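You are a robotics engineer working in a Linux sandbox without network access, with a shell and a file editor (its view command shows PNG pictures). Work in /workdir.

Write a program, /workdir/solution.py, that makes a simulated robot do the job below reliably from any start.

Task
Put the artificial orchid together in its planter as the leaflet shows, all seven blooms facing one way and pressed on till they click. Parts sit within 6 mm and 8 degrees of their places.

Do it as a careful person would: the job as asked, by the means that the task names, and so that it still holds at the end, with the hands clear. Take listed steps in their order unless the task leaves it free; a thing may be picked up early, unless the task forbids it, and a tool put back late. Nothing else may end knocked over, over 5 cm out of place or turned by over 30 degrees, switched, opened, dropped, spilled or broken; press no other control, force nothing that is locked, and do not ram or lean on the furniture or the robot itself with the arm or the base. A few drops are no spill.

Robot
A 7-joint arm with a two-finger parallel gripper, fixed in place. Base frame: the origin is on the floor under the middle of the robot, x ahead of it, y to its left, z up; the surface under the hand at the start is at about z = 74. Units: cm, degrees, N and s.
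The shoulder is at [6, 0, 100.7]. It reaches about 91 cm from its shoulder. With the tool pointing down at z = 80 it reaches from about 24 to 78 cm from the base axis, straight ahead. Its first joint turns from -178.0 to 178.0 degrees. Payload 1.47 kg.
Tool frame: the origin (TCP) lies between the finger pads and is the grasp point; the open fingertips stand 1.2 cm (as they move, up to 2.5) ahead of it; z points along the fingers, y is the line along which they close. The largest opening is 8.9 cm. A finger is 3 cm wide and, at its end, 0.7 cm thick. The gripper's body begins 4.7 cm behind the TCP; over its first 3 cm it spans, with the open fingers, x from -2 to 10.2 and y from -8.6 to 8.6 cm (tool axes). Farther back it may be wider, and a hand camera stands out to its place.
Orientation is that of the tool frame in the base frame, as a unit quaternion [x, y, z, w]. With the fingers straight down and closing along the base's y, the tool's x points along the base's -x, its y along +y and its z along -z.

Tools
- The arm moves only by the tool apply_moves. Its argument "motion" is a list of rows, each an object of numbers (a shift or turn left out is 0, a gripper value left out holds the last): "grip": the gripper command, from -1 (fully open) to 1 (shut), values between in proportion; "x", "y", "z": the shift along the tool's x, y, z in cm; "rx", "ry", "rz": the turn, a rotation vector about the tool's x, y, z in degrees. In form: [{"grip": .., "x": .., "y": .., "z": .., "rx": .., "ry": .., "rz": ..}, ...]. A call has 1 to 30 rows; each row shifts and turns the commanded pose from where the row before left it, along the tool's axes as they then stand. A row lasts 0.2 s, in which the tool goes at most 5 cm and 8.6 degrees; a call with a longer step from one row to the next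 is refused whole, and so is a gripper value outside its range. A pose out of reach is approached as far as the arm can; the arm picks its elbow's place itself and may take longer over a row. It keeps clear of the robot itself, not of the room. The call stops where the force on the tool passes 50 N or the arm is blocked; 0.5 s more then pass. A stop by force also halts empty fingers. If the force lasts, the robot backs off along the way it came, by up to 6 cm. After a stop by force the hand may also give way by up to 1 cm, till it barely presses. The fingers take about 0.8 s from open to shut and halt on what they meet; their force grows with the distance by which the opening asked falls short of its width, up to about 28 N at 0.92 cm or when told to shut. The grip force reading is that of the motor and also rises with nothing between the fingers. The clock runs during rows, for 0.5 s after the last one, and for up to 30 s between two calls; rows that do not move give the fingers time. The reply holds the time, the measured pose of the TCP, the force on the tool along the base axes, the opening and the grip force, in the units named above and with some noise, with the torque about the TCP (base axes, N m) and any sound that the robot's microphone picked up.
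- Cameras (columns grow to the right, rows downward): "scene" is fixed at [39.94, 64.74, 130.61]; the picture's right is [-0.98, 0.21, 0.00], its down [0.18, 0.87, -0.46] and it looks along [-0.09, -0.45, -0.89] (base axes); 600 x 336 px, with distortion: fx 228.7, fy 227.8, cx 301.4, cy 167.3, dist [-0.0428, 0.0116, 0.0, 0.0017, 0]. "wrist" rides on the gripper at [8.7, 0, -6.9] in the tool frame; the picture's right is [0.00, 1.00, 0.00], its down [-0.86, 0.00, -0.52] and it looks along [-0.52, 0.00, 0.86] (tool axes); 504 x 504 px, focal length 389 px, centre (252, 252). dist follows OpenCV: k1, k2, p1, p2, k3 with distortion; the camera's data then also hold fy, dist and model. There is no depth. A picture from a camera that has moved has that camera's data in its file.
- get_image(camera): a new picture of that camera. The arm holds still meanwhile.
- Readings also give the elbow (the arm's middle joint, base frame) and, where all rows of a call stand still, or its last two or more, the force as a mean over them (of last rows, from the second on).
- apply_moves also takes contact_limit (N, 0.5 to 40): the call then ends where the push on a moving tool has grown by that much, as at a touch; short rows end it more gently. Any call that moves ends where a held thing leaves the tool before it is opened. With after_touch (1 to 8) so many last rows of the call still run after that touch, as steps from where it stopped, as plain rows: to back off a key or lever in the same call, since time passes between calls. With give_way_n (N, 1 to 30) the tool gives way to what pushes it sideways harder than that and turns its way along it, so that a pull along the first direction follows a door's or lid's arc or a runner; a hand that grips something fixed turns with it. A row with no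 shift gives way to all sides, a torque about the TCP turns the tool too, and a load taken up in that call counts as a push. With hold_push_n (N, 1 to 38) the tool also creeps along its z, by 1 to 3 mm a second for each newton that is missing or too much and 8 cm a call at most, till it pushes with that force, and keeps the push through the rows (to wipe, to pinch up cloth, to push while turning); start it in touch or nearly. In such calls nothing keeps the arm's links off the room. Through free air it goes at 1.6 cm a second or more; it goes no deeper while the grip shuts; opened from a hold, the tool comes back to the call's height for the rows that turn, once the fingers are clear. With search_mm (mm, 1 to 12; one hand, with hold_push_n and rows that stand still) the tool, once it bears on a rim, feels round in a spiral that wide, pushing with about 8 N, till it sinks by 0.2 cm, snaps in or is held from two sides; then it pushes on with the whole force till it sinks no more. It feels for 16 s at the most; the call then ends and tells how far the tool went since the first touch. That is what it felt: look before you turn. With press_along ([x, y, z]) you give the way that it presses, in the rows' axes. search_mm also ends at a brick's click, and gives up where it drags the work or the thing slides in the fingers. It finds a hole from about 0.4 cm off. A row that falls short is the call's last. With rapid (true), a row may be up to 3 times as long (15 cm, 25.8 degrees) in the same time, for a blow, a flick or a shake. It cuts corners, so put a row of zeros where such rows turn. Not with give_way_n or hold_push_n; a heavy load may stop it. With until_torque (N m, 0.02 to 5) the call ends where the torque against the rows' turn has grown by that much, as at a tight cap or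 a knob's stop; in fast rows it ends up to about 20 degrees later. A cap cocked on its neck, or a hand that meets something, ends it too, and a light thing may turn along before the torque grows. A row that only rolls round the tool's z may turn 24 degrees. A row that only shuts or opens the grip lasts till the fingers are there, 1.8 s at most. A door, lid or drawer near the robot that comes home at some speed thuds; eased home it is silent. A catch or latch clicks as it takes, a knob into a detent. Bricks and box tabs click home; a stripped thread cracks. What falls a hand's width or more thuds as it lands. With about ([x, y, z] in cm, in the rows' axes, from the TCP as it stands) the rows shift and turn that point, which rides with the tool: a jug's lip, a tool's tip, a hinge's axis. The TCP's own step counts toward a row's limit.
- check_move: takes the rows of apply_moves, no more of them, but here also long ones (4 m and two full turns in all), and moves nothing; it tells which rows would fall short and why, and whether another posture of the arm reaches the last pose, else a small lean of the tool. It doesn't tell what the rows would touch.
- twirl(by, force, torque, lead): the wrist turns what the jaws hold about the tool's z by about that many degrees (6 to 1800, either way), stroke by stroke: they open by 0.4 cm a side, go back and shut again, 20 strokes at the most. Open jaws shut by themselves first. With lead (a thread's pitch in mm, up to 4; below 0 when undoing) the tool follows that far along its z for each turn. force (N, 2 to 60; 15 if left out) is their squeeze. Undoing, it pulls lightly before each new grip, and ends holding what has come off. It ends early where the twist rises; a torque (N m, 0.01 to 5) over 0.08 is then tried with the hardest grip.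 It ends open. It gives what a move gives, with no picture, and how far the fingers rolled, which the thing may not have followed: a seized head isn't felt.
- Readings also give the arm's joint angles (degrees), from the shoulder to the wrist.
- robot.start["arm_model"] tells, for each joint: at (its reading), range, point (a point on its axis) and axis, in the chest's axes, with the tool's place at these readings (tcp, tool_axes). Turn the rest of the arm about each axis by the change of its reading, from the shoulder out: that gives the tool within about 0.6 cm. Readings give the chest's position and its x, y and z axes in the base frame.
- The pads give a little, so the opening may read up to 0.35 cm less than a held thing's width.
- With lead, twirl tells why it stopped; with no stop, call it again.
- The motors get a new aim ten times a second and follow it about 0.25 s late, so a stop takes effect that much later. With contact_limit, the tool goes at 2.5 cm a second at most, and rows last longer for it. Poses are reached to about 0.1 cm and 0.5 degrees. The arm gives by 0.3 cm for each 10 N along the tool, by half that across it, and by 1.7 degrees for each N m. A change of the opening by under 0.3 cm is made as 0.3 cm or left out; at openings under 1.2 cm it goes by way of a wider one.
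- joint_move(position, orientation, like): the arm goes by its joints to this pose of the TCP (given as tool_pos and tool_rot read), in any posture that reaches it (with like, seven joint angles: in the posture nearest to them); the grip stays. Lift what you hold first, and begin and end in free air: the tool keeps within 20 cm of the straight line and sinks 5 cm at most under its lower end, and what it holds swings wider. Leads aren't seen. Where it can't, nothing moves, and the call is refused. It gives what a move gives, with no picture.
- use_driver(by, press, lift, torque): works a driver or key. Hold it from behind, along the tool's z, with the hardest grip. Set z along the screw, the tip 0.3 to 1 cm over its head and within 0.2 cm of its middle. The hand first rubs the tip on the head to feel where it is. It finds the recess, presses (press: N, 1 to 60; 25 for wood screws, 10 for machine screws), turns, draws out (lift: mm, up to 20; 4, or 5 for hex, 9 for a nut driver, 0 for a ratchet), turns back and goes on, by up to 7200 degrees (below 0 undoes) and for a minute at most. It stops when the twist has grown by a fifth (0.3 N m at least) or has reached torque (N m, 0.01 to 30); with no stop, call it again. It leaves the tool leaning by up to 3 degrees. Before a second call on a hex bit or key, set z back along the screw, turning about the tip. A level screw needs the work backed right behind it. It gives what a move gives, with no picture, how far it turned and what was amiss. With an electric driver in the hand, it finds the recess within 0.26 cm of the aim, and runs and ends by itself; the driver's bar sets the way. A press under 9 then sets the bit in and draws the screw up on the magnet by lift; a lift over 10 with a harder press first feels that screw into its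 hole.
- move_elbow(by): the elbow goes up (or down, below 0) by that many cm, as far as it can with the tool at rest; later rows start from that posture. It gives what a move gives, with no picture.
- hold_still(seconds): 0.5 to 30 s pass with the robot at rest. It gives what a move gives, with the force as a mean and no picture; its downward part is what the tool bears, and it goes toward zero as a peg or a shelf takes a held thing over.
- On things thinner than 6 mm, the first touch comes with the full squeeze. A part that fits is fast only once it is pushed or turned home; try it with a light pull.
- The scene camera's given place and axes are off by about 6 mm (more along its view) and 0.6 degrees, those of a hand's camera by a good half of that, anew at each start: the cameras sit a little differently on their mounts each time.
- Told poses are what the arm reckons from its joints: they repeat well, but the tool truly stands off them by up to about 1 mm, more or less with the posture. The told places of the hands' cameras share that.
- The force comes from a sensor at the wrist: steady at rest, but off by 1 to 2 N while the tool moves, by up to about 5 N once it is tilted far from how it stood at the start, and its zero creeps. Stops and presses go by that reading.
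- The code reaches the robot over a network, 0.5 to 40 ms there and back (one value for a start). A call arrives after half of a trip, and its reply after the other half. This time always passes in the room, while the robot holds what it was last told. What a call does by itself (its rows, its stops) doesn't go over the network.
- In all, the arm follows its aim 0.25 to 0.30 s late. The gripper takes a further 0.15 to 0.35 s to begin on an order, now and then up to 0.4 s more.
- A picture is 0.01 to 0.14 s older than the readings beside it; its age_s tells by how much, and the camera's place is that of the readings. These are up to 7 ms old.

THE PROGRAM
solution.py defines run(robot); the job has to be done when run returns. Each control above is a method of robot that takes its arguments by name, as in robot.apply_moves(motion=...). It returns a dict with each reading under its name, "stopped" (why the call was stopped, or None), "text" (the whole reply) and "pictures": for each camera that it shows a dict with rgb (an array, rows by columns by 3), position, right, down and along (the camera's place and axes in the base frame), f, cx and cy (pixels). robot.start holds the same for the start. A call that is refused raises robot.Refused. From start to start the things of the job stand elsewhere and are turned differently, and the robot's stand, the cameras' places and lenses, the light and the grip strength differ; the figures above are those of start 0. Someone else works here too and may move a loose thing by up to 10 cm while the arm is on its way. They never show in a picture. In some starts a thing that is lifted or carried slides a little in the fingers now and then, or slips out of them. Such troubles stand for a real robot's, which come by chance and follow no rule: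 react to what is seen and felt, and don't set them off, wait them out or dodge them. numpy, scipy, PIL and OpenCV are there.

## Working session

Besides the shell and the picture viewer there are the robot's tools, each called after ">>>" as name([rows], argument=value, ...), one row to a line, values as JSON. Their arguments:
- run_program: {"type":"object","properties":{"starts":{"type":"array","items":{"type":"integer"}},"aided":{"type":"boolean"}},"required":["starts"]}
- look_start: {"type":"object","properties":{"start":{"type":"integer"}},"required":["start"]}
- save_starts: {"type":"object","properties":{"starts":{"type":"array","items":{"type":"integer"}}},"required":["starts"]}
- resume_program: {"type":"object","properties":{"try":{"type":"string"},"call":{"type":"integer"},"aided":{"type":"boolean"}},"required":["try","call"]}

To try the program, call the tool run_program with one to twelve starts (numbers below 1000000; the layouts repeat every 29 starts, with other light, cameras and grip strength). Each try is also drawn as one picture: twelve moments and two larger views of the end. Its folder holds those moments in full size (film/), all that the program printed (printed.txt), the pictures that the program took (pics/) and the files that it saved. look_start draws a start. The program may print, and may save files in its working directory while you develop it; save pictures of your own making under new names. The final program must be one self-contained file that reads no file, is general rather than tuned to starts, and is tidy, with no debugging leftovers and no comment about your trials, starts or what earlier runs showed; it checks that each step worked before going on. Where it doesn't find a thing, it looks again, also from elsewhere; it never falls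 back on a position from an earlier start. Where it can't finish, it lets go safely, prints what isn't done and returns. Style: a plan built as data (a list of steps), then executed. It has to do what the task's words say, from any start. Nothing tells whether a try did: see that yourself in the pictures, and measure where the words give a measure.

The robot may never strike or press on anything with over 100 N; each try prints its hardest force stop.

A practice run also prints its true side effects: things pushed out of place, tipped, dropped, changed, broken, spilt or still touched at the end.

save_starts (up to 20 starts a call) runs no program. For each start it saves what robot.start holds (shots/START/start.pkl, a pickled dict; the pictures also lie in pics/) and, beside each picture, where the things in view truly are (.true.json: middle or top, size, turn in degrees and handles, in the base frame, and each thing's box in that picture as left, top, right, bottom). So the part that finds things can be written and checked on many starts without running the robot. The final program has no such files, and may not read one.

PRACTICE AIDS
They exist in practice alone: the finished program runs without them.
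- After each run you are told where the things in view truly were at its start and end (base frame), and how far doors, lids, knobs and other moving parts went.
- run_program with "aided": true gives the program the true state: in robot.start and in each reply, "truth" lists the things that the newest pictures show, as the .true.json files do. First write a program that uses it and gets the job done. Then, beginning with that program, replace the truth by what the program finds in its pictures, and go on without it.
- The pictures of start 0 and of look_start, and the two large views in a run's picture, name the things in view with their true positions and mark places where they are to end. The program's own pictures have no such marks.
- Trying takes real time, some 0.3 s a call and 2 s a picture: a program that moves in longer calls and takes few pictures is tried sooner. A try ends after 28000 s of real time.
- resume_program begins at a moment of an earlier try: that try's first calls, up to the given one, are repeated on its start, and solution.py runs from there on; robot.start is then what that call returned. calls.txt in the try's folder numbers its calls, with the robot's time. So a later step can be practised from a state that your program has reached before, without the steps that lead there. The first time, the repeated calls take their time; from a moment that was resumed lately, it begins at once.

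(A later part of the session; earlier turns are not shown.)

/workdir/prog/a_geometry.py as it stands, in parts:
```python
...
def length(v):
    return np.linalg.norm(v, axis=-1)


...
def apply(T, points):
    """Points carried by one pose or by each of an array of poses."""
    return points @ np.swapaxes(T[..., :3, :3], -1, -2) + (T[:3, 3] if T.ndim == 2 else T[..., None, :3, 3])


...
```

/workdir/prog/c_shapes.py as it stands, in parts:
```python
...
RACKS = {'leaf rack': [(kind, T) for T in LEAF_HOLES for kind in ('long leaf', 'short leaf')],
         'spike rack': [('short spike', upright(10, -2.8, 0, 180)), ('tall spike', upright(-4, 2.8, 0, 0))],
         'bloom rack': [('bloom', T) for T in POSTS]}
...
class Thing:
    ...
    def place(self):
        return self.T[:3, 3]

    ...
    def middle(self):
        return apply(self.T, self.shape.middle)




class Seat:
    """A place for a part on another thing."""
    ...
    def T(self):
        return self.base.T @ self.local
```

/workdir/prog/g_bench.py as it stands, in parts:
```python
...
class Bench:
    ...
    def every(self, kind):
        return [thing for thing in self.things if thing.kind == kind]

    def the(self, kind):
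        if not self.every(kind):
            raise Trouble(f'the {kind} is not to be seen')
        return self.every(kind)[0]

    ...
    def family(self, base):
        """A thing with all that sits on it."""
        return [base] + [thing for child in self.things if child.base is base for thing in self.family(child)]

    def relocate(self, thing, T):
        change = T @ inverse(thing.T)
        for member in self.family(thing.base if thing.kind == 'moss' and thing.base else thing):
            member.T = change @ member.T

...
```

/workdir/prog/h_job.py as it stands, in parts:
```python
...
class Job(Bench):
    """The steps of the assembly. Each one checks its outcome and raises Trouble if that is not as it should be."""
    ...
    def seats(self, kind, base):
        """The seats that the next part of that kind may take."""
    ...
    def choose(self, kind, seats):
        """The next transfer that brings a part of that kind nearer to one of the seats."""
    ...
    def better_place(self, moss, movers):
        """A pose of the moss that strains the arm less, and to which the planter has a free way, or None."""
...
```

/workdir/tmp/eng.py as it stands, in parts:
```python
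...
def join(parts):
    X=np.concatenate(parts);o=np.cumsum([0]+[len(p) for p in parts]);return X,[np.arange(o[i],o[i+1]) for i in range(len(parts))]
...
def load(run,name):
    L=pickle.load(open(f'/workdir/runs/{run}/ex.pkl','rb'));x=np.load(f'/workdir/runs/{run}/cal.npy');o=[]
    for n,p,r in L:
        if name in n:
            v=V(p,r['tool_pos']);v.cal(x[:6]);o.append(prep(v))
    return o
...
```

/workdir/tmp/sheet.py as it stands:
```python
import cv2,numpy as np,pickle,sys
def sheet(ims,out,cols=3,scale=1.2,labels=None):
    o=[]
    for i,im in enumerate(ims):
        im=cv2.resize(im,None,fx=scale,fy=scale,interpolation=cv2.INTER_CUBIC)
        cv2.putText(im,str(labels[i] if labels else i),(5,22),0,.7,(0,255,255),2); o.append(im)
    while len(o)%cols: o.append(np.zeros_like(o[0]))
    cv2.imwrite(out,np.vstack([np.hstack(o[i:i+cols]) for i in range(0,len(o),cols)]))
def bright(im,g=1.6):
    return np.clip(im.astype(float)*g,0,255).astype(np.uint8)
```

```bash
cd /workdir && cat prog/h_job.py src/log.py
```

```text
# ---------------------------------------------------------------- the job
JOINTS = {  # how deep a part goes in, the push that means a touch, and the offsets from which its seat is sighted
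    'moss': (2.57, 6, [(0, 7, 5), (0, 0, 3.3)]),
    'leaf': (PEG, 2, [(0, 0, 4.5), (0, 0, 3.0), (0, 0, 2.6)]),
    'spike': (PEG, 2, [(0, 0, 4.5), (0, 0, 3.0), (0, 0, 2.6)]),
    'bloom': (PIN_TOP - PIN_FOOT, 2, [(0, 0, 3), (0, 0, 2), (0, 0, 1.25)]),
}
MOSS_HEIGHT = 1.43
FACING = {'short spike': 90, 'tall spike': -90}


def strain(moss, socket):
    """By how much the pins would be out of easy reach with the short spike in that socket of the moss."""
    pins = np.concatenate([apply(moss @ SOCKETS['spike'][i], SHAPES[kind].seats)
                           for kind, i in (('short spike', socket), ('tall spike', 1 - socket))]) - SHOULDER
    return np.maximum(0, np.hypot(length(pins[:, :2]) - 7.6, pins[:, 2] + 29.5) - 62.4).sum()


class Job(Bench):
    """The steps of the assembly. Each one checks its outcome and raises Trouble if that is not as it should be."""

    def vacant(self, seats):
        return [seat for seat in seats if all(length(thing.place - seat.T[:3, 3]) > 1.2
                                              for thing in self.things if thing.base is seat.base)]

    def seats(self, kind, base):
        """The seats that the next part of that kind may take."""
        if kind == 'moss':
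            return self.vacant([Seat(base, upright(0, 0, MOSS_HEIGHT, yaw)) for yaw in (0, 180)])
        if kind == 'bloom':
            pins = sorted(base.shape.seats, key=lambda pin: pin[2])
            return self.vacant([Seat(base, upright(*pin, FACING[base.kind])) for pin in pins])[:1]
        if kind == 'short spike':
            strains = np.array([strain(base.T, socket) for socket in (0, 1)])
            return [Seat(base, T) for T, cost in zip(SOCKETS['spike'], strains) if cost < strains.min() + 1]
        return self.vacant([Seat(base, T) for T in SOCKETS.get(kind, SOCKETS['spike'])])

    def stands(self, part):
        """The places in the racks where a part can wait to be gripped anew."""
        seats = [Seat(rack, local @ turn(Z, yaw)) for rack in self.things if rack.kind in RACKS
                 for local in {T.tobytes(): T for kind, T in RACKS[rack.kind]
                               if (kind == 'bloom') == (part.kind == 'bloom')}.values()
                 for yaw in (0, 90, 180, 270) if part.kind != 'moss']
        points = thin_out(part.shape.skin, 0.8)
        return [seat for seat in seats if ball_room(self.besides(part, seat.base), apply(seat.T, points)[None],
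                                                    np.zeros(len(points)))[0] > 0.8]

    # ---- planning
    def plan(self, part, seats):
        transfer = plan_transfer(part, seats, self.besides(part), self.arm.joints, self.carried)
        if transfer:
            transfer.cost += 40 * part.failures
        return transfer

    def plan_by_way_of_rack(self, part, seats):
        """A transfer to a stand from which the part can go on to one of the seats; the cost is that of both."""
        stands = self.stands(part)
        for _ in range(5):
            first = self.plan(part, stands)
            if not first:
                return None
            onward = plan_transfer(Thing(part.kind, first.seat.T), seats, self.besides(part), self.arm.joints)
            if onward:
                first.cost += onward.cost + 30
                return first
            stands.remove(first.seat)
        return None

    def choose(self, kind, seats):
        """The next transfer that brings a part of that kind nearer to one of the seats."""
        parts = [self.held] if self.held else [part for part in self.every(kind) if not part.base or part.base.kind in RACKS]
        if not parts:
            raise Trouble(f'no {kind} is to be seen')
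        for part in parts:
            if not (part.seat or part.examined or self.held):
                self.examine(part)
        best = None
        for part in sorted(parts, key=lambda part: (part.failures, length(part.place - SHOULDER))):
            if not best or best.cost > 80:
                best = cheapest([best, self.plan(part, seats)])
        for part in parts:
            if not best or best.cost > 300:
                best = cheapest([best, self.plan_by_way_of_rack(part, seats)])
        if not best:
            raise Trouble(f'the hand has no way to put a {kind} in its place')
        return best

    # ---- handling
    def take(self, transfer):
        """Shuts the fingers on the part where it stands."""
        part, family, standoff = transfer.part, transfer.family, STANDOFF[transfer.part.sort]
        part.failures += 1
        self.arm.set_hand(family.opening)
        start, ways = pick_ways(part.T @ transfer.grasp, standoff)
        if not self.go([start], ways):
            raise Trouble(f'the arm cannot get to the {part.kind}')
        view, part.examined = self.picture(), False
        if part.base and part.base.kind in RACKS:
            self.track(part.base, [view])
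        if self.track(part, [view]) is False:
            raise Trouble(f'the {part.kind} is not where it was')
        tool = part.T @ transfer.grasp
        self.move(backed(tool, 0.8 * standoff), step=1, rest=0)
        if self.move(tool, step=0.5, contact_limit=4) and apart(self.arm.tool, tool)[0] > 0.4:
            self.move(backed(tool, standoff), step=1)
            raise Trouble(f'the fingers met something beside the {part.kind}')
        self.arm.set_hand(0)
        if not max(0.15, family.width - 0.6) < self.arm.width < family.width + 0.6:
            self.arm.set_hand(family.opening)
            self.move(backed(tool, standoff), step=1)
            raise Trouble(f'the fingers did not close on the {part.kind}')
        x, _, z, _, lean, _ = offset(tool, self.arm.tool)
        transfer.grasp = transfer.grasp @ nudge([x, 0, z, 0, lean, 0])
        part.failures = 0

    def pick(self, transfer):
        self.take(transfer)
        self.carried, transfer.part.seat = transfer, None
        self.move(raised(self.arm.tool, STANDOFF[transfer.part.sort]), step=1)
        self.track_hold(self.picture())

    def tool_for(self, seat, *shifted):
        """The tool pose that has the held part so far off its seat."""
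        return seat.T @ shift(*shifted) @ self.carried.grasp

    def sight(self, seat):
        """Takes the held part's and its base's poses from one picture."""
        view = self.picture()
        self.track_hold(view)
        if self.track(seat.base, [view]) is False:
            raise Trouble(f'the {seat.base.kind} is not where it was')

    def place(self, seat):
        part = self.held
        depth, touch, offsets = JOINTS[part.sort]
        ways = place_ways(self.tool_for(seat, 0, 0, 0), STANDOFF[part.sort])[1]
        x, y, z = offsets[0]
        if not self.go([self.tool_for(seat, x, side * y, z) for side in ((1, -1) if y else (1,))], ways):
            raise Trouble(f'the arm cannot bring the {part.kind} to its place')
        self.sight(seat)
        for above in offsets[1:-1]:
            self.move(self.tool_for(seat, *above), step=1)
            self.sight(seat)
        for _ in range(6):
            self.move(self.tool_for(seat, *offsets[-1]), step=1)
            self.sight(seat)
            self.move(self.tool_for(seat, 0, 0, offsets[-1][2] - 0.1), step=0.3)
            self.move(self.tool_for(seat, 0, 0, -0.1), step=0.3, contact_limit=touch)
            if offset(seat.T, part.T)[2] > depth - 0.35:
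                self.feel_for_hole(touch)
            if self.push_home(seat, depth):
                return self.release(seat)
            self.move(raised(self.arm.tool, offsets[-1][2] - offset(seat.T, part.T)[2]), step=0.5)
        self.move(raised(self.arm.tool, 2), step=1)
        raise Trouble(f'the {part.kind} does not go into its place')

    def feel_for_hole(self, push):
        self.arm.call('apply_moves', motion=[{'grip': self.arm.grip}] * 3, hold_push_n=push, search_mm=3,
                      press_along=(-self.arm.tool[2, :3]).tolist())
        self.check_grip()

    def push_home(self, seat, depth):
        """Tells whether the part has entered its seat and could be pushed to the bottom of it."""
        part = self.held
        if offset(seat.T, part.T)[2] > depth - 0.35:
            return False
        if part.kind == 'bloom' and seat.base.sort == 'spike':
            return self.click_on()
        self.track_hold(self.picture())
        miss = offset(seat.T, part.T)
        if 0.25 < miss[2] < depth - 0.35 and length(miss[:2]) < 0.4:
            self.move(self.tool_for(seat, 0, 0, -0.1), step=0.2, contact_limit=8)
            self.track_hold(self.picture())
            miss = offset(seat.T, part.T)
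        return miss[2] < 0.35 and length(miss[:2]) < 0.4

    def click_on(self):
        """Presses the bloom down bit by bit till it clicks, and eases off."""
        start, zero = self.arm.tool, self.arm.force
        for depth in np.arange(0.15, 1.8, 0.15):
            self.move(raised(self.arm.tool, -0.15), rest=2)
            if 'snap' in self.arm.reading['text'] or 'click' in self.arm.reading['text']:
                self.move(start, step=0.2)
                return True
            if self.arm.force[2] - zero[2] > 24:
                break
        return False

    def release(self, seat):
        part, opening = self.held, self.carried.family.opening
        self.carried, part.seat = None, seat
        self.arm.set_hand(opening)
        self.move(backed(self.arm.tool, STANDOFF[part.sort]), step=1)
        part.T = seat.T
        if self.track(part, [self.picture()]) is False or apart(part.T, seat.T) > (0.5, 0):
            raise Trouble(f'the {part.kind} does not sit in its place')

    # ---- steps
    def fit_parts(self, kind, base, count):
        """Fits parts of a kind to the base till it has so many."""
        while sum(part.base is self.the(base) for part in self.every(kind)) < count:
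            seats = self.seats(kind, self.the(base))
            if not self.held:
                self.pick(self.choose(kind, seats))
                if self.carried.seat not in seats:
                    seats = [self.carried.seat]
            self.place(self.choose(kind, seats).seat)

    def draw_nearer(self):
        """Slides the planter towards the robot, by its moss, if the spikes' pins would be out of reach."""
        moss, planter = self.the('moss'), self.the('planter')
        if self.held or any(thing.sort == 'spike' for thing in self.family(moss)):
            return
        goal = self.better_place(moss, self.family(planter))
        transfer = goal is not None and plan_transfer(moss, [Seat(moss, np.eye(4))], self.besides(moss), self.arm.joints)
        if transfer:
            self.take(transfer)
            self.move(goal @ transfer.grasp, step=0.6)
            self.relocate(moss, self.arm.tool @ inverse(transfer.grasp))
            self.arm.set_hand(transfer.family.opening)
            self.move(backed(self.arm.tool, STANDOFF['moss']), step=1)
            if not self.track(moss, [self.picture()]):
                raise Trouble('the planter did not follow the hand')

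    def better_place(self, moss, movers):
        """A pose of the moss that strains the arm less, and to which the planter has a free way, or None."""
        def cost(goal):
            distance, twist = apart(moss.T, goal)
            return 4 * min(strain(goal, 0), strain(goal, 1)) + distance + 0.2 * twist
        points = thin_out(np.concatenate([moss.local(apply(thing.T, thing.shape.skin)) for thing in movers]), 1.0)
        others = self.besides(self.the('room'), *movers)
        goals = [shift(x, y, 0) @ moss.T @ turn(Z, yaw * math.hypot(x, y))
                 for x, y, yaw in grid(range(-24, 25, 2), range(-24, 25, 2), (0, -1, 1))]
        for goal in sorted(goals, key=cost):
            if cost(goal) > cost(moss.T) - 5:
                return None
            way = np.array(between(moss.T, goal, 8))
            room = ball_room(others, apply(way, points), np.zeros(len(points)))
            if room.min() > 1.2 and room[-1] > 2.5 and self.ground.find_simplex(goal[:2, 3]) >= 0:
                return goal


PLAN = [
    (Job.fit_parts, 'moss', 'planter', 1),
    (Job.draw_nearer,),
    (Job.fit_parts, 'long leaf', 'moss', 2),
    (Job.fit_parts, 'short leaf', 'moss', 2),
    (Job.draw_nearer,),
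    (Job.fit_parts, 'short spike', 'moss', 1),
    (Job.fit_parts, 'bloom', 'short spike', 3),
    (Job.fit_parts, 'tall spike', 'moss', 1),
    (Job.fit_parts, 'bloom', 'tall spike', 4),
]


def run(robot):
    job, unsure = Job(robot), True
    for step, *arguments in PLAN:
        for _ in range(3):
            try:
                if unsure:
                    job.survey()
                step(job, *arguments)
                unsure = False
                break
            except Trouble as trouble:
                unsure = True
                print(trouble)
        else:
            return


import pickle, time, traceback, sys
_L={'pics':[],'depth':0,'job':None,'on':0};_F=open('log.txt','w')
def note(*a):
    j=_L['job'];print('%6.1f'%(j.arm.reading['time_s'] if j else 0),' '*_L['depth'],*a,file=_F,flush=True)
def _d(x):
    if isinstance(x,Thing): return x.kind+str(x.place.round(1).tolist()).replace(' ','')
    if isinstance(x,Seat): return 'seat:'+x.base.kind+str(x.local[:3,3].round(1).tolist()).replace(' ','')+'%.0f'%yaw_of(x.local)
    if isinstance(x,Transfer): return f"<{_d(x.part)} {x.family.name} lean {angle((x.part.T@x.grasp)[:3,2],-Z):.0f}/{angle((x.seat.T@x.grasp)[:3,2],-Z):.0f} {_d(x.seat)} cost {x.cost:.0f}>"
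    if isinstance(x,(list,tuple)): return '[%d]'%len(x)
    if isinstance(x,np.ndarray): return str(x[:3,3].round(1)) if x.shape==(4,4) else ''
    if isinstance(x,View): return ''
    return str(x)
def _state():
    j=_L['job'];return (j.camera.mount,j.camera.gain,[(t.kind,t.T.copy()) for t in j.things])
def _wrap(cls,name,quiet=False):
    f=getattr(cls,name,None)
    if f is None: return
    def g(s,*a,**k):
        _L['job']=s;t0=time.process_time()
        if not quiet: note(name,*map(_d,a))
        _L['depth']+=1
        try: r=f(s,*a,**k)
        except Trouble as e:
            if not getattr(e,'told',0): note('TROUBLE',e);e.told=1
            raise
        finally: _L['depth']-=1
        dt=time.process_time()-t0
        if quiet==1 or (quiet==2 and not r): note(name,*map(_d,a),'->',_d(r),'(%.0fs)'%dt if dt>2 else '')
        return r
    setattr(cls,name,g)
_fit=fit
def fit(thing,views,others,*a,**k):
    r=_fit(thing,views,others,*a,**k)
    if _L['on']: _L['fits'].append((round(float(r[1]),2),int(r[2])))
    return r
def _wrapfit(name):
    f=getattr(Bench,name)
    def g(s,*a,**k):
        t=s.held if name=='track_hold' else a[0];T=t.T.copy();_L['on']=1;_L['fits']=[]
        try: r=f(s,*a,**k)
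        finally: _L['on']=0
        F=_L['fits'];note(' #%d'%(len(_L['pics'])-1),name,t.kind,r,F[0] if len(F)==1 else (F[0],max(F[1:]),len(F)),(t.place-T[:3,3]).round(2),offset(T,t.T)[3:].round(1),_err(t))
        if _L['pics']: _L['pics'][-1][3]=_state();_L['pics'][-1][6]=_dump(s)
        return r
    setattr(Bench,name,g)
_NAME={'stone planter':'planter','moss block':'moss','leaf block':'leaf rack','spike block':'spike rack','bloom peg block':'bloom rack','short flower spike':'short spike','tall flower spike':'tall spike','orchid bloom':'bloom'}
def _err(t):
    c=apply(t.T,(t.shape.hull.min(0)+t.shape.hull.max(0))/2)
    D=[c-x['centre'] for x in _L.get('truth') or () if isinstance(x,dict) and _NAME.get(x['name'],x['name'])==t.kind]
    return 'err '+str(min(D,key=length).round(1)) if D else ''
_feel=Job.feel_for_hole
def _feel2(s,*a):
    t=s.arm.reading['time_s'];_feel(s,*a);note('  feel %.0fs'%(s.arm.reading['time_s']-t),[l.split(': ',1)[1][:40] for l in s.arm.reading['text'].split('\n') if l.startswith(('the tool went','stopped'))])
Job.feel_for_hole=_feel2
_rel=Job.release
def _rel2(s,seat): note('  SEATED',s.held.kind,s.carried.family.name,seat.base.kind,offset(seat.T,s.held.T).round(2));return _rel(s,seat)
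Job.release=_rel2
_wrapfit('track');_wrapfit('track_hold')
for n in ('survey','examine','pick','place','release','draw_nearer','click_on','fit_parts','audit','let_go','recover','search','put_down'): _wrap(Job,n)
for n in ('plan','plan_by_way_of_rack','choose','push_home','better_place'): _wrap(Job,n,1)
for n in ('go',): _wrap(Job,n,2)
_pic=Bench.picture
def _picture(s):
    _L['job']=s;v=_pic(s);p=_L['last']
    _L['pics'].append([sys._getframe(1).f_code.co_name,{k:x for k,x in p.items() if k!='rgb'},{k:x for k,x in s.arm.reading.items() if k not in ('pictures','truth')},_state(),_L.get('truth'),_L['calls'],_dump(s)])
    return v
Bench.picture=_picture
_move=Bench.move
def _mv(s,*T,**k):
    r=_move(s,*T,**k)
    if k.get('contact_limit') or k.get('give_way_n') or k.get('rest')==2:
        note('  move',k.get('contact_limit',''),'left',(T[-1][:3,3]-s.arm.tool[:3,3]).round(2),'F',s.arm.force,'w',s.arm.width,'STOP' if r else '')
    return r
Bench.move=_mv
class _Robot:
    def __init__(s,r): s.r=r;s.start=r.start;s.Refused=r.Refused;_L['calls']=0
    def __getattr__(s,n):
        def g(**k):
            try: r=getattr(s.r,n)(**k)
            except s.r.Refused as e: note('REFUSED',n,str(e)[:30],np.round(k.get('like',0)));raise
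            _L['calls']+=1
            if n=='get_image': _L['last']=r['pictures'][k['camera']];_L['truth']=r.get('truth')
            else:
                x=[l[:160] for l in r['text'].split('\n') if l.startswith('heard')]
                if x or (r['stopped'] and not k.get('contact_limit')): note('  !!',n,'call',_L['calls'],r['stopped'],x,'F',r['force'],'w',r['gripper_width'])
                if n=='apply_moves' and len(k['motion'])==1 and k['motion'][0]=={'grip':1.0}: note('  shut w',r['gripper_width'],'F',r['force'])
            return r
        return g
_run=run
PLAN=[(getattr(Job,f.__name__),*a) for f,*a in PLAN]
def run(robot):
    try: _run(_Robot(robot))
    except Exception: note(traceback.format_exc());print(traceback.format_exc()[-400:])
    finally:
        note('END cpu %.0f'%time.process_time(),[(t.kind,t.base.kind) for t in _L['job'].things if t.base and t.base.kind not in RACKS].__len__())
        pickle.dump(_L['pics'],open('pics.pkl','wb'))
def _mkthing(kind): return Thing(kind,None)
def _mkfam(kind,i): return grasps_of(kind)[i]
class _P(pickle.Pickler):
    def persistent_id(s,o):
        if isinstance(o,(Block,Part)): return ('s',[k for k,v in SHAPES.items() if v is o][0])
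        if isinstance(o,Grasps): return ('g',)+[(k,i) for k in list(STOCK)+['moss'] if k==_L['job'].carried.part.kind for i,f in enumerate(grasps_of(k)) if f is o][0]
        if isinstance(o,type) and o in (Thing,Seat,Transfer,Camera): return ('c',o.__name__)
    def reducer_override(s,o):
        if isinstance(o,(Thing,Seat,Transfer,Camera)): return (object.__new__,(type(o),),dict(o.__dict__))
        return NotImplemented
class _U(pickle.Unpickler):
    def persistent_load(s,p): return SHAPES[p[1]] if p[0]=='s' else globals()[p[1]] if p[0]=='c' else grasps_of(p[1])[p[2]]
import io
def _dump(j):
    b=io.BytesIO();_P(b).dump(({k:v for k,v in j.__dict__.items() if k!='arm'},j.arm.grip));return b.getvalue()
def restore(j,run,i):
    import glob
    d,g=_U(io.BytesIO(pickle.load(open(sorted(glob.glob('/workdir/runs/%s*'%run))[-1]+'/pics.pkl','rb'))[i][6])).load()
    j.__dict__.update(d);j.arm.grip=g;_L['job']=j;return j
def restore_old(j,run,i,fam):
    import glob
    n,p,r,(m,g,th),tr,call=pickle.load(open(sorted(glob.glob('/workdir/runs/%s*'%run))[-1]+'/pics.pkl','rb'))[i][:6]
    j.camera.mount,j.camera.gain=m,g;j.things=[Thing(k,T) for k,T in th];j.sweeps=j.calibrated=1;j.arm.grip=1.;_L['job']=j
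    t=min([t for t in j.things if isinstance(t.shape,Part) or t.kind=="moss"],key=lambda t:length(t.middle-j.arm.tool[:3,3]))
    j.carried=Transfer(t,grasps_of(t.kind)[fam],inverse(t.T)@j.arm.tool,None,0);return j
def say(j,tag):
    r=j.arm.reading;print(f"{tag}: t={r['time_s']} F={r['force']} w={r['gripper_width']}",
        [l[:260] for l in r['text'].split('\n') if not l.startswith(('time_s','tool_','force','wrist_t','gripper_w','grasp_f','joint ang','elbow','chest','joints allow','mean force'))] or '')
```

```bash
cd /workdir && cat tmp/lib.py tmp/sum.py tmp/ed.py mk.sh; ls tmp | head -80; ls runs | tail -12
```

```text
import glob,json,pickle,sys,time
for _f in sorted(glob.glob('/workdir/prog/*.py')): exec(compile(open(_f).read(),_f,'exec'))
sys.path.insert(0,'/workdir/tmp')
from sheet import sheet
def rundir(s): return sorted(glob.glob(f'/workdir/runs/0[12][0189]_start{s}'))[-1]
def rawlog(s): return pickle.load(open(rundir(s)+'/ex.pkl','rb'))
def truth_of(s): return pickle.load(open(rundir(s)+'/truth.pkl','rb'))
NAME={'stone planter':'planter','moss block':'moss','leaf block':'leaf rack','spike block':'spike rack','bloom peg block':'bloom rack','leaflet':'leaflet','long leaf':'long leaf','short leaf':'short leaf','short flower spike':'short spike','tall flower spike':'tall spike','orchid bloom':'bloom'}
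def views_of(L,cam=None):
    cam=cam or Camera();V=[]
    for n,p,r in L:
        v=View(cam,p,r['tool_pos'],r['gripper_width']);v.name=n;V.append(v)
    return cam,V
def draw(v,things,S=1,g=.7,pts=()):
    im=cv2.resize(((np.clip(v.image[:,:,::-1],0,255)/255.)**g*255).astype('u1'),None,fx=S,fy=S,interpolation=cv2.INTER_CUBIC)
    for t in things:
        if t.kind=='room' or np.dot(t.middle-v.T[:3,3],v.T[:3,2])<3: continue
        for c,p,n in Sight(v,t,[]).expected(t.T):
            for q in v.project(apply(t.T,p)):
                if np.abs(q).max()<2000: cv2.circle(im,(int((q[0]+.5)*S),int((q[1]+.5)*S)),1 if S>1 else 0,(0,0,255) if 'short' not in t.kind else (255,255,0),-1)
    for q in pts: cv2.circle(im,(int((q[0]+.5)*S),int((q[1]+.5)*S)),1,(255,0,0),-1)
    return im
def crop(v,t,things,S=3,R=None):
    im=draw(v,things,S);c=(v.project(t.middle)*S).astype(int);R=R or 200
    im=cv2.copyMakeBorder(im,R,R,R,R,0);c=np.clip(c,0,504*S)
    return im[c[1]:c[1]+2*R,c[0]:c[0]+2*R]
def central(V,t): return sorted(V,key=lambda v:length(v.project(t.middle)-(252,200))+1000*(np.dot(t.middle-v.T[:3,3],v.T[:3,2])<3))
def loadblk(s,name='blk'):
    cam,V=views_of(rawlog(s));cam.mount,cam.gain,th=pickle.load(open(f'/workdir/tmp/{name}{s}.pkl','rb'))
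    return cam,V,[v for v in V if v.name=='survey'],[Thing(k,T) for k,T in th]

def rd(run): return sorted(glob.glob('/workdir/runs/%s*'%run))[-1]
def picview(run,i,cache={}):
    d=rd(run)
    if d not in cache: cache[d]=pickle.load(open(d+'/pics.pkl','rb'))
    n,p,r,(m,g,th),tr,call=cache[d][i][:6]
    F=sorted(glob.glob(d+'/pics/*_wrist.png'))[1:]
    p=dict(p,rgb=cv2.imread(F[i])[:,:,::-1])
    cam=Camera();cam.mount,cam.gain=m,g
    v=View(cam,p,r['tool_pos'],r['gripper_width']);v.name=n;v.truth=tr;v.reading=r;v.call=call
    return v,[Thing(k,T) for k,T in th]
import sys,glob,re
# compact per-placement summary
for d in sorted(glob.glob('/workdir/runs/%s*'%sys.argv[1])):
    print('==',d.split('/')[-1]);cur=''
    def flush():
        global cur
        if cur: print(cur)
        cur=''
    for l in open(d+'/log.txt'):
        t=l[:6].strip();b=l[6:].strip()
        m=re.match(r'pick <(.*?)\[.*?\] (\w+) lean (\S+) seat:(.*?)\[.* cost (\d+)',b)
        if m: flush();cur=f"{float(t):.0f} {m[1]} {m[2]} {m[3]}>{m[4]} c{m[5]}:"
        elif b.startswith('shut w'): cur+=' w'+b.split()[2]
        elif re.match(r'move [2-3]',b): cur+=' t'+re.findall(r'-?\d+\.\d*',b.split('left')[1].split(']')[0])[2]
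        elif b.startswith('feel'): cur+=' f'+b.split()[1]+'('+re.findall(r'-?\d+\.\d+',b.split(']')[0]+' 0.0')[-2]+(')' if 'sank' in b else ' '+b.split("', '")[-1][:14]+')' if "', '" in b else ' none)') if 'feel 0s' not in b and re.findall(r'\[-?\d',b) else ' f?'
        elif b.startswith('SEATED'): cur+=' S'+re.sub(r'\s+',' ',b[b.index('['):]).replace('0.','.')
        elif b.startswith('TROUBLE'): cur+=' !%s@%.0f'%(b[8:],float(t));flush()
        elif b.startswith('!!'): cur+=' {'+re.sub(r'.*call \d+ ','',b)[:60].split(' F [')[0].replace("None ['heard: ",'').replace("']",'')+'}'
        elif b.startswith('REFUSED'): cur+=' R'
        elif re.search(r'#\d+ track.* False',b): cur+=' <'+re.sub(r' ?track| False','',b.split('[')[0]).strip()+'>'
        elif b.startswith('END') or 'Error' in l: flush();print(l.strip()[:150])

def sub(p,a,b,n=1):
    p=_f(p);s=open(p).read();assert a in s,(p,a);open(p,'w').write(s.replace(a,b) if n==0 else s.replace(a,b,n))
def cut(p,a,b,new):
    p=_f(p);s=open(p).read();i=s.index(a);j=s.index(b,i) if b else len(s);open(p,'w').write(s[:i]+new+s[j:])
def _f(p):
    import glob
    return p if '/' in p else glob.glob('/workdir/prog/'+p+'*')[0]
cd /workdir; cat prog/*.py src/log.py > solution.py; python -c "import ast;ast.parse(open('solution.py').read())"
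a.png
all29.pkl
all30.pkl
all31.pkl
all32.pkl
all33.pkl
all34.pkl
all35.pkl
all36.pkl
all37.pkl
all38.pkl
all39.pkl
all40.pkl
all41.pkl
all42.pkl
all43.pkl
all44.pkl
all45.pkl
all46.pkl
all47.pkl
all48.pkl
all49.pkl
all50.pkl
all51.pkl
all52.pkl
all53.pkl
all54.pkl
all55.pkl
all56.pkl
all57.pkl
b.png
blk29.pkl
blk30.pkl
blk31.pkl
blk32.pkl
blk33.pkl
blk34.pkl
blk35.pkl
blk36.pkl
blk37.pkl
blk38.pkl
blk39.pkl
blk40.pkl
blk41.pkl
blk42.pkl
blk43.pkl
blk44.pkl
blk45.pkl
blk46.pkl
blk47.pkl
blk48.pkl
blk49.pkl
blk50.pkl
blk51.pkl
blk52.pkl
blk53.pkl
blk54.pkl
blk55.pkl
blk56.pkl
blk57.pkl
bloom.pkl
bloom.py
c.png
cal.py
d.png
ed.py
eng.py
g1.py
g2.py
g3.py
g4.py
g5.py
g6.py
leaf.pkl
leaf.py
lib.py
long.png
m1.png
m2.png
m3.png
027_start35
027_start44
028_start35
029_start35
030_start44
031_start44
032_start30
032_start33
032_start35
032_start39
032_start44
032_start49
```

```bash
cd /workdir && cat > tmp/c1.py <<'E'
import pickle,glob,numpy as np
for run in ('032_start33','032_start35'):
    P=pickle.load(open(glob.glob('runs/%s*'%run)[-1]+'/pics.pkl','rb'))
    for i in range(0,len(P),6):
        th=P[i][3][2]
        print(run,i,[(k,'%.1e'%np.abs(T[:3,:3]@T[:3,:3].T-np.eye(3)).max()) for k,T in th if k in('moss','short spike')])
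E
python tmp/c1.py
```

```text
032_start33 0 []
032_start33 6 []
032_start33 12 [('moss', '5.4e-11'), ('short spike', '1.4e-15')]
032_start33 18 [('moss', '4.7e-14'), ('short spike', '1.4e-15')]
032_start33 24 [('moss', '4.7e-14'), ('short spike', '1.4e-15')]
032_start33 30 [('moss', '4.7e-14'), ('short spike', '1.4e-15')]
032_start33 36 [('moss', '1.2e-12'), ('short spike', '1.4e-15')]
032_start33 42 [('moss', '5.9e-12'), ('short spike', '1.4e-15')]
032_start33 48 [('moss', '7.4e-10'), ('short spike', '1.4e-15')]
032_start33 54 [('moss', '1.8e-08'), ('short spike', '1.4e-15')]
032_start33 60 [('moss', '4.6e-07'), ('short spike', '7.7e-11')]
032_start33 66 [('moss', '1.1e-05'), ('short spike', '5.7e-05')]
032_start33 72 [('moss', '1.1e-05'), ('short spike', '7.2e-03')]
032_start33 78 [('moss', '1.1e-05'), ('short spike', '2.0e-01')]
032_start33 84 [('moss', '5.7e-05'), ('short spike', '2.0e-01')]
032_start33 90 [('moss', '5.7e-05'), ('short spike', '2.0e-01')]
032_start35 0 []
032_start35 6 []
032_start35 12 [('moss', '5.8e-11'), ('short spike', '1.6e-15')]
032_start35 18 [('moss', '1.6e-14'), ('short spike', '1.6e-15')]
032_start35 24 [('moss', '2.0e-12'), ('short spike', '1.6e-15')]
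032_start35 30 [('moss', '2.5e-10'), ('short spike', '1.6e-15')]
032_start35 36 [('moss', '1.6e-07'), ('short spike', '1.6e-15')]
032_start35 42 [('moss', '1.6e-07'), ('short spike', '1.6e-15')]
032_start35 48 [('moss', '2.0e-05'), ('short spike', '1.6e-15')]
032_start35 54 [('moss', '2.4e-03'), ('short spike', '1.6e-15')]
032_start35 60 [('moss', '3.6e-01'), ('short spike', '1.1e-10')]
032_start35 66 [('moss', '3.6e-01'), ('short spike', '2.0e-10')]
032_start35 72 [('moss', '8.5e-01'), ('short spike', '2.7e-10')]
032_start35 78 [('moss', '8.5e-01'), ('short spike', '2.3e-10')]
```

```bash
cd /workdir && python tmp/sum.py 032 | cut -c1-330; cat tmp/sh3.py tmp/g6.py
```

```text
== 032_start30
76 moss sides 0/0>planter c45: w5.6 S[-.01 -.06 .01 .08 .13 -.04] w5.6
128 long leaf edges 2/1>moss c88: w5.0 t-2.26 f22s(0.21 none) S[-.15 -.07 .05 .05 .26 .2 ]
192 long leaf edges 28/31>moss c115: w4.97 t-2.22 {stopped in row 3: it sank and bears again, or is held from t} f6s(-2.24) S[ .06 -.02 -.15 .17 .23 .02]
253 short leaf edges 2/1>moss c21: w4.17 t-2.3 {stopped in row 3: it sank and bears again, or is held from t} f6s(-2.2) S[ .04 .04 .01 -.15 -.12 .07]
300 short leaf faces 7/73>moss c214: w1.01 t-0.44 S[-.03 -.08 -.05 -.07 .27 .05]
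343 short spike stem 29/30>moss c234: w0.59 t-2.4 {stopped in row 3: it sank and bears again, or is held from t} f8s(-2.42) t-2.21 {stopped in row 3: it sank and bears again, or is held from t} f8s(-1.09) t-2.12 f19s(-0.04 none) t-2.04 f19s(0.02 none) t-2.22 f19s(0.02 none) t-1.16 !the short spike does not go into its place@516
 !the hand has no way to put a short spike in its place@548
 !the hand has no way to put a short spike in its place@583
583.1  END cpu 63 5
== 032_start33
80 moss sides 0/0>planter c24: w5.6 S[ .02 -.01 .03 -.02 -.07 .01]
144 long leaf edges 58/60>moss c170: w4.96 t-0.12 S[-.02 -.02 .02 -.04 .03 .08]
190 long leaf faces 16/70>leaf rack c337: w1.12 t-2.27 {stopped in row 3: it sank and bears again, or is held from t} f6s(-2.21) S[-.04 -.01 -.11 .57 -.05 .66]
241 long leaf edges 32/30>moss c68: w4.96 t-2.31 f22s(-0.08 none) S[ .14 -.01 .11 -.35 1.74 2.41]
330 short leaf faces 7/72>moss c210: w1.04 t-2.48 {stopped in row 3: it sank and bears again, or is held from t} f8s(-2.5) S[-.01 -.05 -.04 1.29 .89 -.1 ]
383 short leaf faces 7/72>moss c300: w1.0 t-2.34 f23s(0.04 none) S[-.03 .07 -.02 -.63 -.43 -.26]
446 short spike bend 13/15>moss c77: w0.6 t-0.02 S[ .01 -.06 -.08 -.23 -.09 -.05]
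487 bloom cap 2/1>short spike c73: w1.44 t-0.2 {snap} S[-.06 -.09 -.15 .2 -.02 .11]
537 bloom cap 2/2>short spike c22: w1.44 <#75 short spike (0.3, 208)> !the short spike is not where it was@567
 <#85 short spike (0.35, 249)> !the short spike is not where it was@602
 <#95 short spike (0.34, 250)> !the short spike is not where it was@635
635.2  END cpu 76 7
== 032_start35
77 moss sides 0/0>planter c37: w5.59 S[ .01 . .12 -.09 -.23 -.19]
120 long leaf edges 2/0>moss c10: w4.97 t-0.16 S[-.02 -.01 .05 .48 -.13 .3 ]
162 long leaf faces 12/67>moss c189: w1.09 t-0.07 t-2.52 f17s(0.02 none) t-2.59 f17s(-0.02 none) t-2.61 f17s(-0.03 none) t-2.33 f23s(0.04 none) S[-.14 -.04 . -.07 .18 .22]
318 short leaf faces 7/72>moss c185: w1.04 t-2.43 {stopped in row 3: it sank and bears again, or is held from t} f8s(-2.46) S[ .03 -.18 -.03 -1.01 .83 .57]
369 short leaf faces 7/72>moss c191: w0.99 t-0.06 S[ .04 -. -.01 .09 .3 .16]
411 short spike bend 28/30>moss c62: w0.6 t0.06 <#63 moss (0.35, 57)> !the moss is not where it was@453
 <#72 planter (0.26, 129)> <#73 moss (0.27, 49)> !the moss is not where it was@496
 <#82 planter (0.11, 150)> <#83 moss (0.29, 63)> !the moss is not where it was@536
536.5  END cpu 70 5
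== 032_start39
82 moss sides 0/0>planter c70: w5.6 {stopped in row 3: it sank and bears again, or is held from t} f4s(-2.23) S[ .01 .01 .02 .01 -.05 .09] w5.6
173 long leaf faces 6/67>moss c130: w0.93 R R t-2.35 {stopped in row 3: it sank and bears again, or is held from t} f9s(-2.42) S[-.2 -.23 -.14 -.5 .69 -.1 ] !the hand has no way to put a long leaf in its place@223
 !the hand has no way to put a long leaf in its place@258
 !the hand has no way to put a long leaf in its place@292
292.5  END cpu 62 2
== 032_start44
92 moss sides 0/0>planter c49: w5.59 S[ .04 .04 .07 -.11 -.05 .1 ] w5.59
160 long leaf edges 2/1>moss c15: w4.97 t-2.24 f23s(-0.07 none) S[ .03 -.04 -.07 .68 .56 -1. ]
222 long leaf faces 10/66>moss c197: w0.91 t-2.22 {stopped in row 3: it sank and bears again, or is held from t} f8s(-2.42) S[-.25 -.16 -.26 -.46 .68 -.28]
297 short leaf faces 27/67>moss c157: w1.01 R R t-2.28 {stopped in row 3: it sank and bears again, or is held from t} f10s(-2.41) S[-.31 -.08 -.19 .06 .79 -.27] !the hand has no way to put a short leaf in its place@349
 !the hand has no way to put a short leaf in its place@383
 !the hand has no way to put a short leaf in its place@414
413.5  END cpu 62 4
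== 032_start49
94 moss sides 0/0>planter c73: w5.61 S[ .05 . .01 -.04 -.07 -.06] w5.61
167 long leaf edges 2/1>moss c63: w4.95 t-2.46 f23s(0.14 none) S[-.1 -.05 .15 -.08 -.38 -1.52] !the hand has no way to put a long leaf in its place@230
 !the hand has no way to put a long leaf in its place@264
 !the hand has no way to put a long leaf in its place@297
296.9  END cpu 55 2
exec(open('/workdir/tmp/lib.py').read())
# usage: cols run:i,j,k[@zoom] ...
cols=int(sys.argv[1]);ims=[];names=[];plain=False
for a in sys.argv[2:]:
    if a=='plain': plain=True;continue
    run,sel=a.split(':');z=float(sel.split('@')[1]) if '@' in sel else 1;run=run.replace('/','_start')
    for i in map(int,sel.split('@')[0].split(',')):
        v,th=picview(run,i);S=1 if z==1 and cols>2 else 2 if z<2 else 4
        im=draw(v,[] if plain else [t for t in th if t.kind!='leaflet'],S)
        if z>1:
            c=[t for t in th if isinstance(t.shape,Part)];c=min(c,key=lambda t:t.distance(v.tool[None,:3,3]+v.tool[:3,2])[0])
            q=(v.project(c.place-(0 if c.kind=='bloom' else 1.5)*Z)*S).astype(int);R=int(252*S/z);q=np.clip(q,R,504*S-R);im=im[q[1]-R:q[1]+R,q[0]-R:q[0]+R]
        ims.append(cv2.resize(im,(504,504) if cols>2 else (800,800),interpolation=cv2.INTER_AREA));names.append(f'{run[-2:]} #{i} {v.name} c{v.call}')
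sheet(ims,'/workdir/tmp/a.png',cols,min(1.1,3.4/cols) if cols>2 else 1,names)
exec(open('/workdir/tmp/lib.py').read())
class R: start={'joint angles':[15,2,0,108,0,69,-130.],'gripper_width':8}
for s in range(29,58):
    m,g,th=pickle.load(open(f'/workdir/tmp/all{s}.pkl','rb'));j=Job(R);j.things+=[Thing(k,T) for k,T in th];t0=time.time()
    j.ground=Delaunay(np.concatenate([apply(t.T,t.shape.hull)[:,:2] for t in j.things[1:]]))
    moss,pl=j.the('moss'),j.the('planter');moss.seat=j.seats('moss',pl)[0];moss.T=moss.seat.T;out=[]
    st=lambda T:round(min(strain(T,0),strain(T,1)),1)
    for k in (0,1):
        g=j.better_place(moss,j.family(pl));out.append((st(moss.T),None if g is None else (st(g),np.round(apart(moss.T,g)).tolist(),_t.cost.round() if (_t:=plan_transfer(moss,[Seat(moss,np.eye(4))],j.besides(moss),j.arm.joints)) else None)))
        if g is not None: j.relocate(moss,g)
        for kind in ('long leaf','short leaf'):
            for t,T in zip(j.every(kind),SOCKETS[kind]): t.seat=Seat(moss,T);t.T=t.seat.T
    if out[0][0]: print(s,str(out).replace('np.float64',''),round(time.time()-t0))
```

```bash
cd /workdir && cat > tmp/g7.py <<'E'
exec(open('/workdir/tmp/lib.py').read())
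class R: start={'joint angles':[15,2,0,108,0,69,-130.],'gripper_width':8}
def scene(s):
    m,g,th=pickle.load(open(f'/workdir/tmp/all{s}.pkl','rb'));j=Job(R);j.things+=[Thing(k,T) for k,T in th]
    j.ground=Delaunay(np.concatenate([apply(t.T,t.shape.hull)[:,:2] for t in j.things[1:]]))
    for t in j.things:
        for r in j.things:
            for k,T in RACKS.get(r.kind,()):
                if k==t.kind and length((r.T@T)[:3,3]-t.place)<1: t.seat=Seat(r,T)
    moss,pl=j.the('moss'),j.the('planter');moss.seat=j.seats('moss',pl)[0];moss.T=moss.seat.T
    g=j.better_place(moss,j.family(pl))
    if g is not None: j.relocate(moss,g)
    return j
if __name__=='__main__':
  for s in map(int,sys.argv[1:]) if len(sys.argv)>1 else range(29,58):
    j=scene(s);moss=j.the('moss');out=[]
    for kind in ('long leaf','short leaf'):
        for _ in range(2):
            t0=time.time()
            for t in j.every(kind): t.examined=True
            try:
                b=j.choose(kind,j.seats(kind,moss));out.append('%s %s %.0f%s(%.0fs)'%(kind[0],b.family.name,b.cost,'' if b.seat.base is moss else '*',time.time()-t0));p=b.part
            except Trouble:
                p=[t for t in j.every(kind) if t.base is not moss][0];out.append('%s NONE %s r%.0f/%.0f up %s'%(kind[0],p.place.round(),length(p.place[:2]),length(p.middle[:2]),p.T[2,:3].round(1)))
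            p.seat=j.seats(kind,moss)[0];p.T=p.seat.T
    print(s,' | '.join(out),flush=True)
E
(python tmp/g7.py $(seq 29 43) > tmp/o1.txt &  python tmp/g7.py $(seq 44 57) > tmp/o2.txt; wait); cat tmp/o1.txt tmp/o2.txt
```

```text
29 l faces 230(7s) | l NONE [26. 75. 75.] r80/82 up [-0.   1.   0.3] | s faces 149(3s) | s NONE [ 5. 72. 75.] r72/71 up [0.  1.  0.2]
30 l edges 91(3s) | l edges 117(1s) | s edges 25(1s) | s faces 193(1s)
31 l edges 155(3s) | l faces 333*(5s) | s faces 150(2s) | s faces 281*(4s)
32 l edges 64(3s) | l NONE [47. 63. 75.] r79/75 up [-0.   1.   0.3] | s faces 162(2s) | s NONE [20. 60. 75.] r63/67 up [-0.   1.   0.2]
33 l edges 162(4s) | l faces 333*(4s) | s faces 216(2s) | s faces 324*(4s)
34 l edges 14(0s) | l NONE [74. 18. 79.] r76/82 up [ 0.2  0.1 -1. ] | s edges 11(1s) | s NONE [47. 11. 77.] r48/45 up [ 0.6  0.  -0.8]
35 l edges 14(0s) | l faces 231*(4s) | s faces 184(4s) | s faces 176*(3s)
36 l edges 17(0s) | l faces 395*(5s) | s faces 153(2s) | s NONE [41. 71. 78.] r82/84 up [ 0.4 -0.  -0.9]
37 l faces 143(3s) | l faces 294*(4s) | s faces 154(2s) | s faces 242*(6s)
38 l edges 140(5s) | l faces 288(1s) | s faces 152(2s) | s NONE [30. 36. 75.] r47/51 up [-0.   1.   0.2]
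39 l faces 122(2s) | l NONE [30. 86. 75.] r91/86 up [-0.   1.   0.3] | s faces 222(2s) | s NONE [31. 63. 75.] r70/66 up [-0.  -1.   0.2]
40 l edges 40(1s) | l faces 423*(5s) | s faces 149(2s) | s faces 239*(6s)
41 l faces 145(3s) | l faces 168(2s) | s edges 13(0s) | s faces 288(1s)
42 l edges 12(0s) | l NONE [68. 46. 75.] r82/76 up [-0.   1.   0.3] | s faces 157(2s) | s NONE [ 41. -13.  78.] r43/39 up [ 0.4 -0.  -0.9]
43 l edges 69(1s) | l NONE [43. 63. 75.] r76/81 up [-0.   1.   0.3] | s faces 160(2s) | s faces 524*(3s)
44 l edges 16(2s) | l faces 155(1s) | s faces 149(3s) | s NONE [49. 37. 78.] r61/63 up [ 0.4 -0.  -0.9]
45 l faces 153(3s) | l NONE [76. 20. 75.] r79/77 up [-0.   1.   0.3] | s faces 151(2s) | s faces 259(1s)
46 l faces 139(2s) | l faces 183(1s) | s faces 146(2s) | s NONE [32. 39. 75.] r50/55 up [-0.   1.   0.2]
47 l faces 151(2s) | l faces 318*(3s) | s faces 149(2s) | s faces 255(1s)
48 l edges 11(0s) | l NONE [44. 61. 75.] r75/78 up [-0.   1.   0.3] | s edges 15(0s) | s faces 201(1s)
49 l edges 64(1s) | l NONE [40. 83. 75.] r92/88 up [-0.   1.   0.3] | s faces 185(3s) | s NONE [22. 39. 75.] r45/48 up [0.  1.  0.2]
50 l faces 147(3s) | l NONE [33. 70. 75.] r77/73 up [-0.   1.   0.3] | s faces 174(2s) | s NONE [21. 58. 76.] r61/60 up [-0.1 -0.8  0.5]
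51 l faces 156(3s) | l faces 201(1s) | s faces 156(2s) | s faces 241*(3s)
52 l faces 166(3s) | l faces 298(1s) | s faces 152(2s) | s faces 163(1s)
53 l faces 163(4s) | l faces 192(1s) | s faces 162(3s) | s NONE [47. 23. 75.] r52/54 up [-0.   1.   0.2]
54 l edges 13(1s) | l faces 326(2s) | s faces 152(3s) | s faces 237(2s)
55 l edges 53(3s) | l faces 166(2s) | s faces 151(3s) | s NONE [41. 33. 76.] r52/57 up [-0.5  0.6  0.7]
56 l faces 122(2s) | l faces 201(2s) | s faces 157(3s) | s NONE [11. 65. 75.] r66/66 up [-0.   1.   0.2]
57 l edges 62(1s) | l NONE [40. 72. 75.] r82/87 up [-0.   1.   0.3] | s edges 21(1s) | s faces 183(1s)
```

```bash
cd /workdir && cat > tmp/g8.py <<'E'
import sys;sys.argv=sys.argv[:1]+sys.argv[1:];__name__='x'
exec(open('/workdir/tmp/g7.py').read())
ims=[]
for s in map(int,sys.argv[1:]):
    j=scene(s);im=np.full((520,460,3),255,'u1');P=lambda p:(np.c_[(100-p[:,1])*2.8,(105-p[:,0])*4.0]*(1,1)).astype('i4')
    P=lambda p:(np.c_[(95-p[:,1])*3.2,(110-p[:,0])*3.2]).astype('i4')
    for r in (40,60,80): cv2.circle(im,tuple(P(np.zeros((1,3)))[0].tolist()),int(r*3.2),(200,200,200))
    for t in sorted(j.things[1:],key=lambda t:t.middle[2]):
        for pc in t.shape.pieces: cv2.fillConvexPoly(im,cv2.convexHull(P(apply(t.T,pc))),{'leaf':(0,150,0),'spike':(0,0,0),'bloom':(200,0,200),'moss':(0,90,0),'rack':(90,160,220),'planter':(150,150,150),'leaflet':(230,210,210)}[t.sort])
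    ims.append(im[:440]);print(s,[(t.kind,round(length(t.place[:2]))) for t in j.things if t.kind in RACKS or t.kind=='moss'])
sheet(ims,'/workdir/tmp/a.png',4,1,sys.argv[1:])
E
python tmp/g8.py 29 38 39 46 49 53 56 57
```

```text
29 [('moss', 60), ('bloom rack', 63), ('leaf rack', 67), ('spike rack', 74)]
38 [('moss', 51), ('bloom rack', 62), ('leaf rack', 61), ('spike rack', 75)]
39 [('moss', 64), ('bloom rack', 59), ('leaf rack', 65), ('spike rack', 74)]
46 [('moss', 57), ('leaf rack', 57), ('bloom rack', 47), ('spike rack', 66)]
49 [('moss', 54), ('bloom rack', 68), ('spike rack', 86), ('leaf rack', 67)]
53 [('moss', 55), ('leaf rack', 55), ('bloom rack', 48), ('spike rack', 64)]
56 [('moss', 56), ('bloom rack', 68), ('leaf rack', 66), ('spike rack', 82)]
57 [('moss', 59), ('bloom rack', 58), ('spike rack', 74), ('leaf rack', 63)]
```

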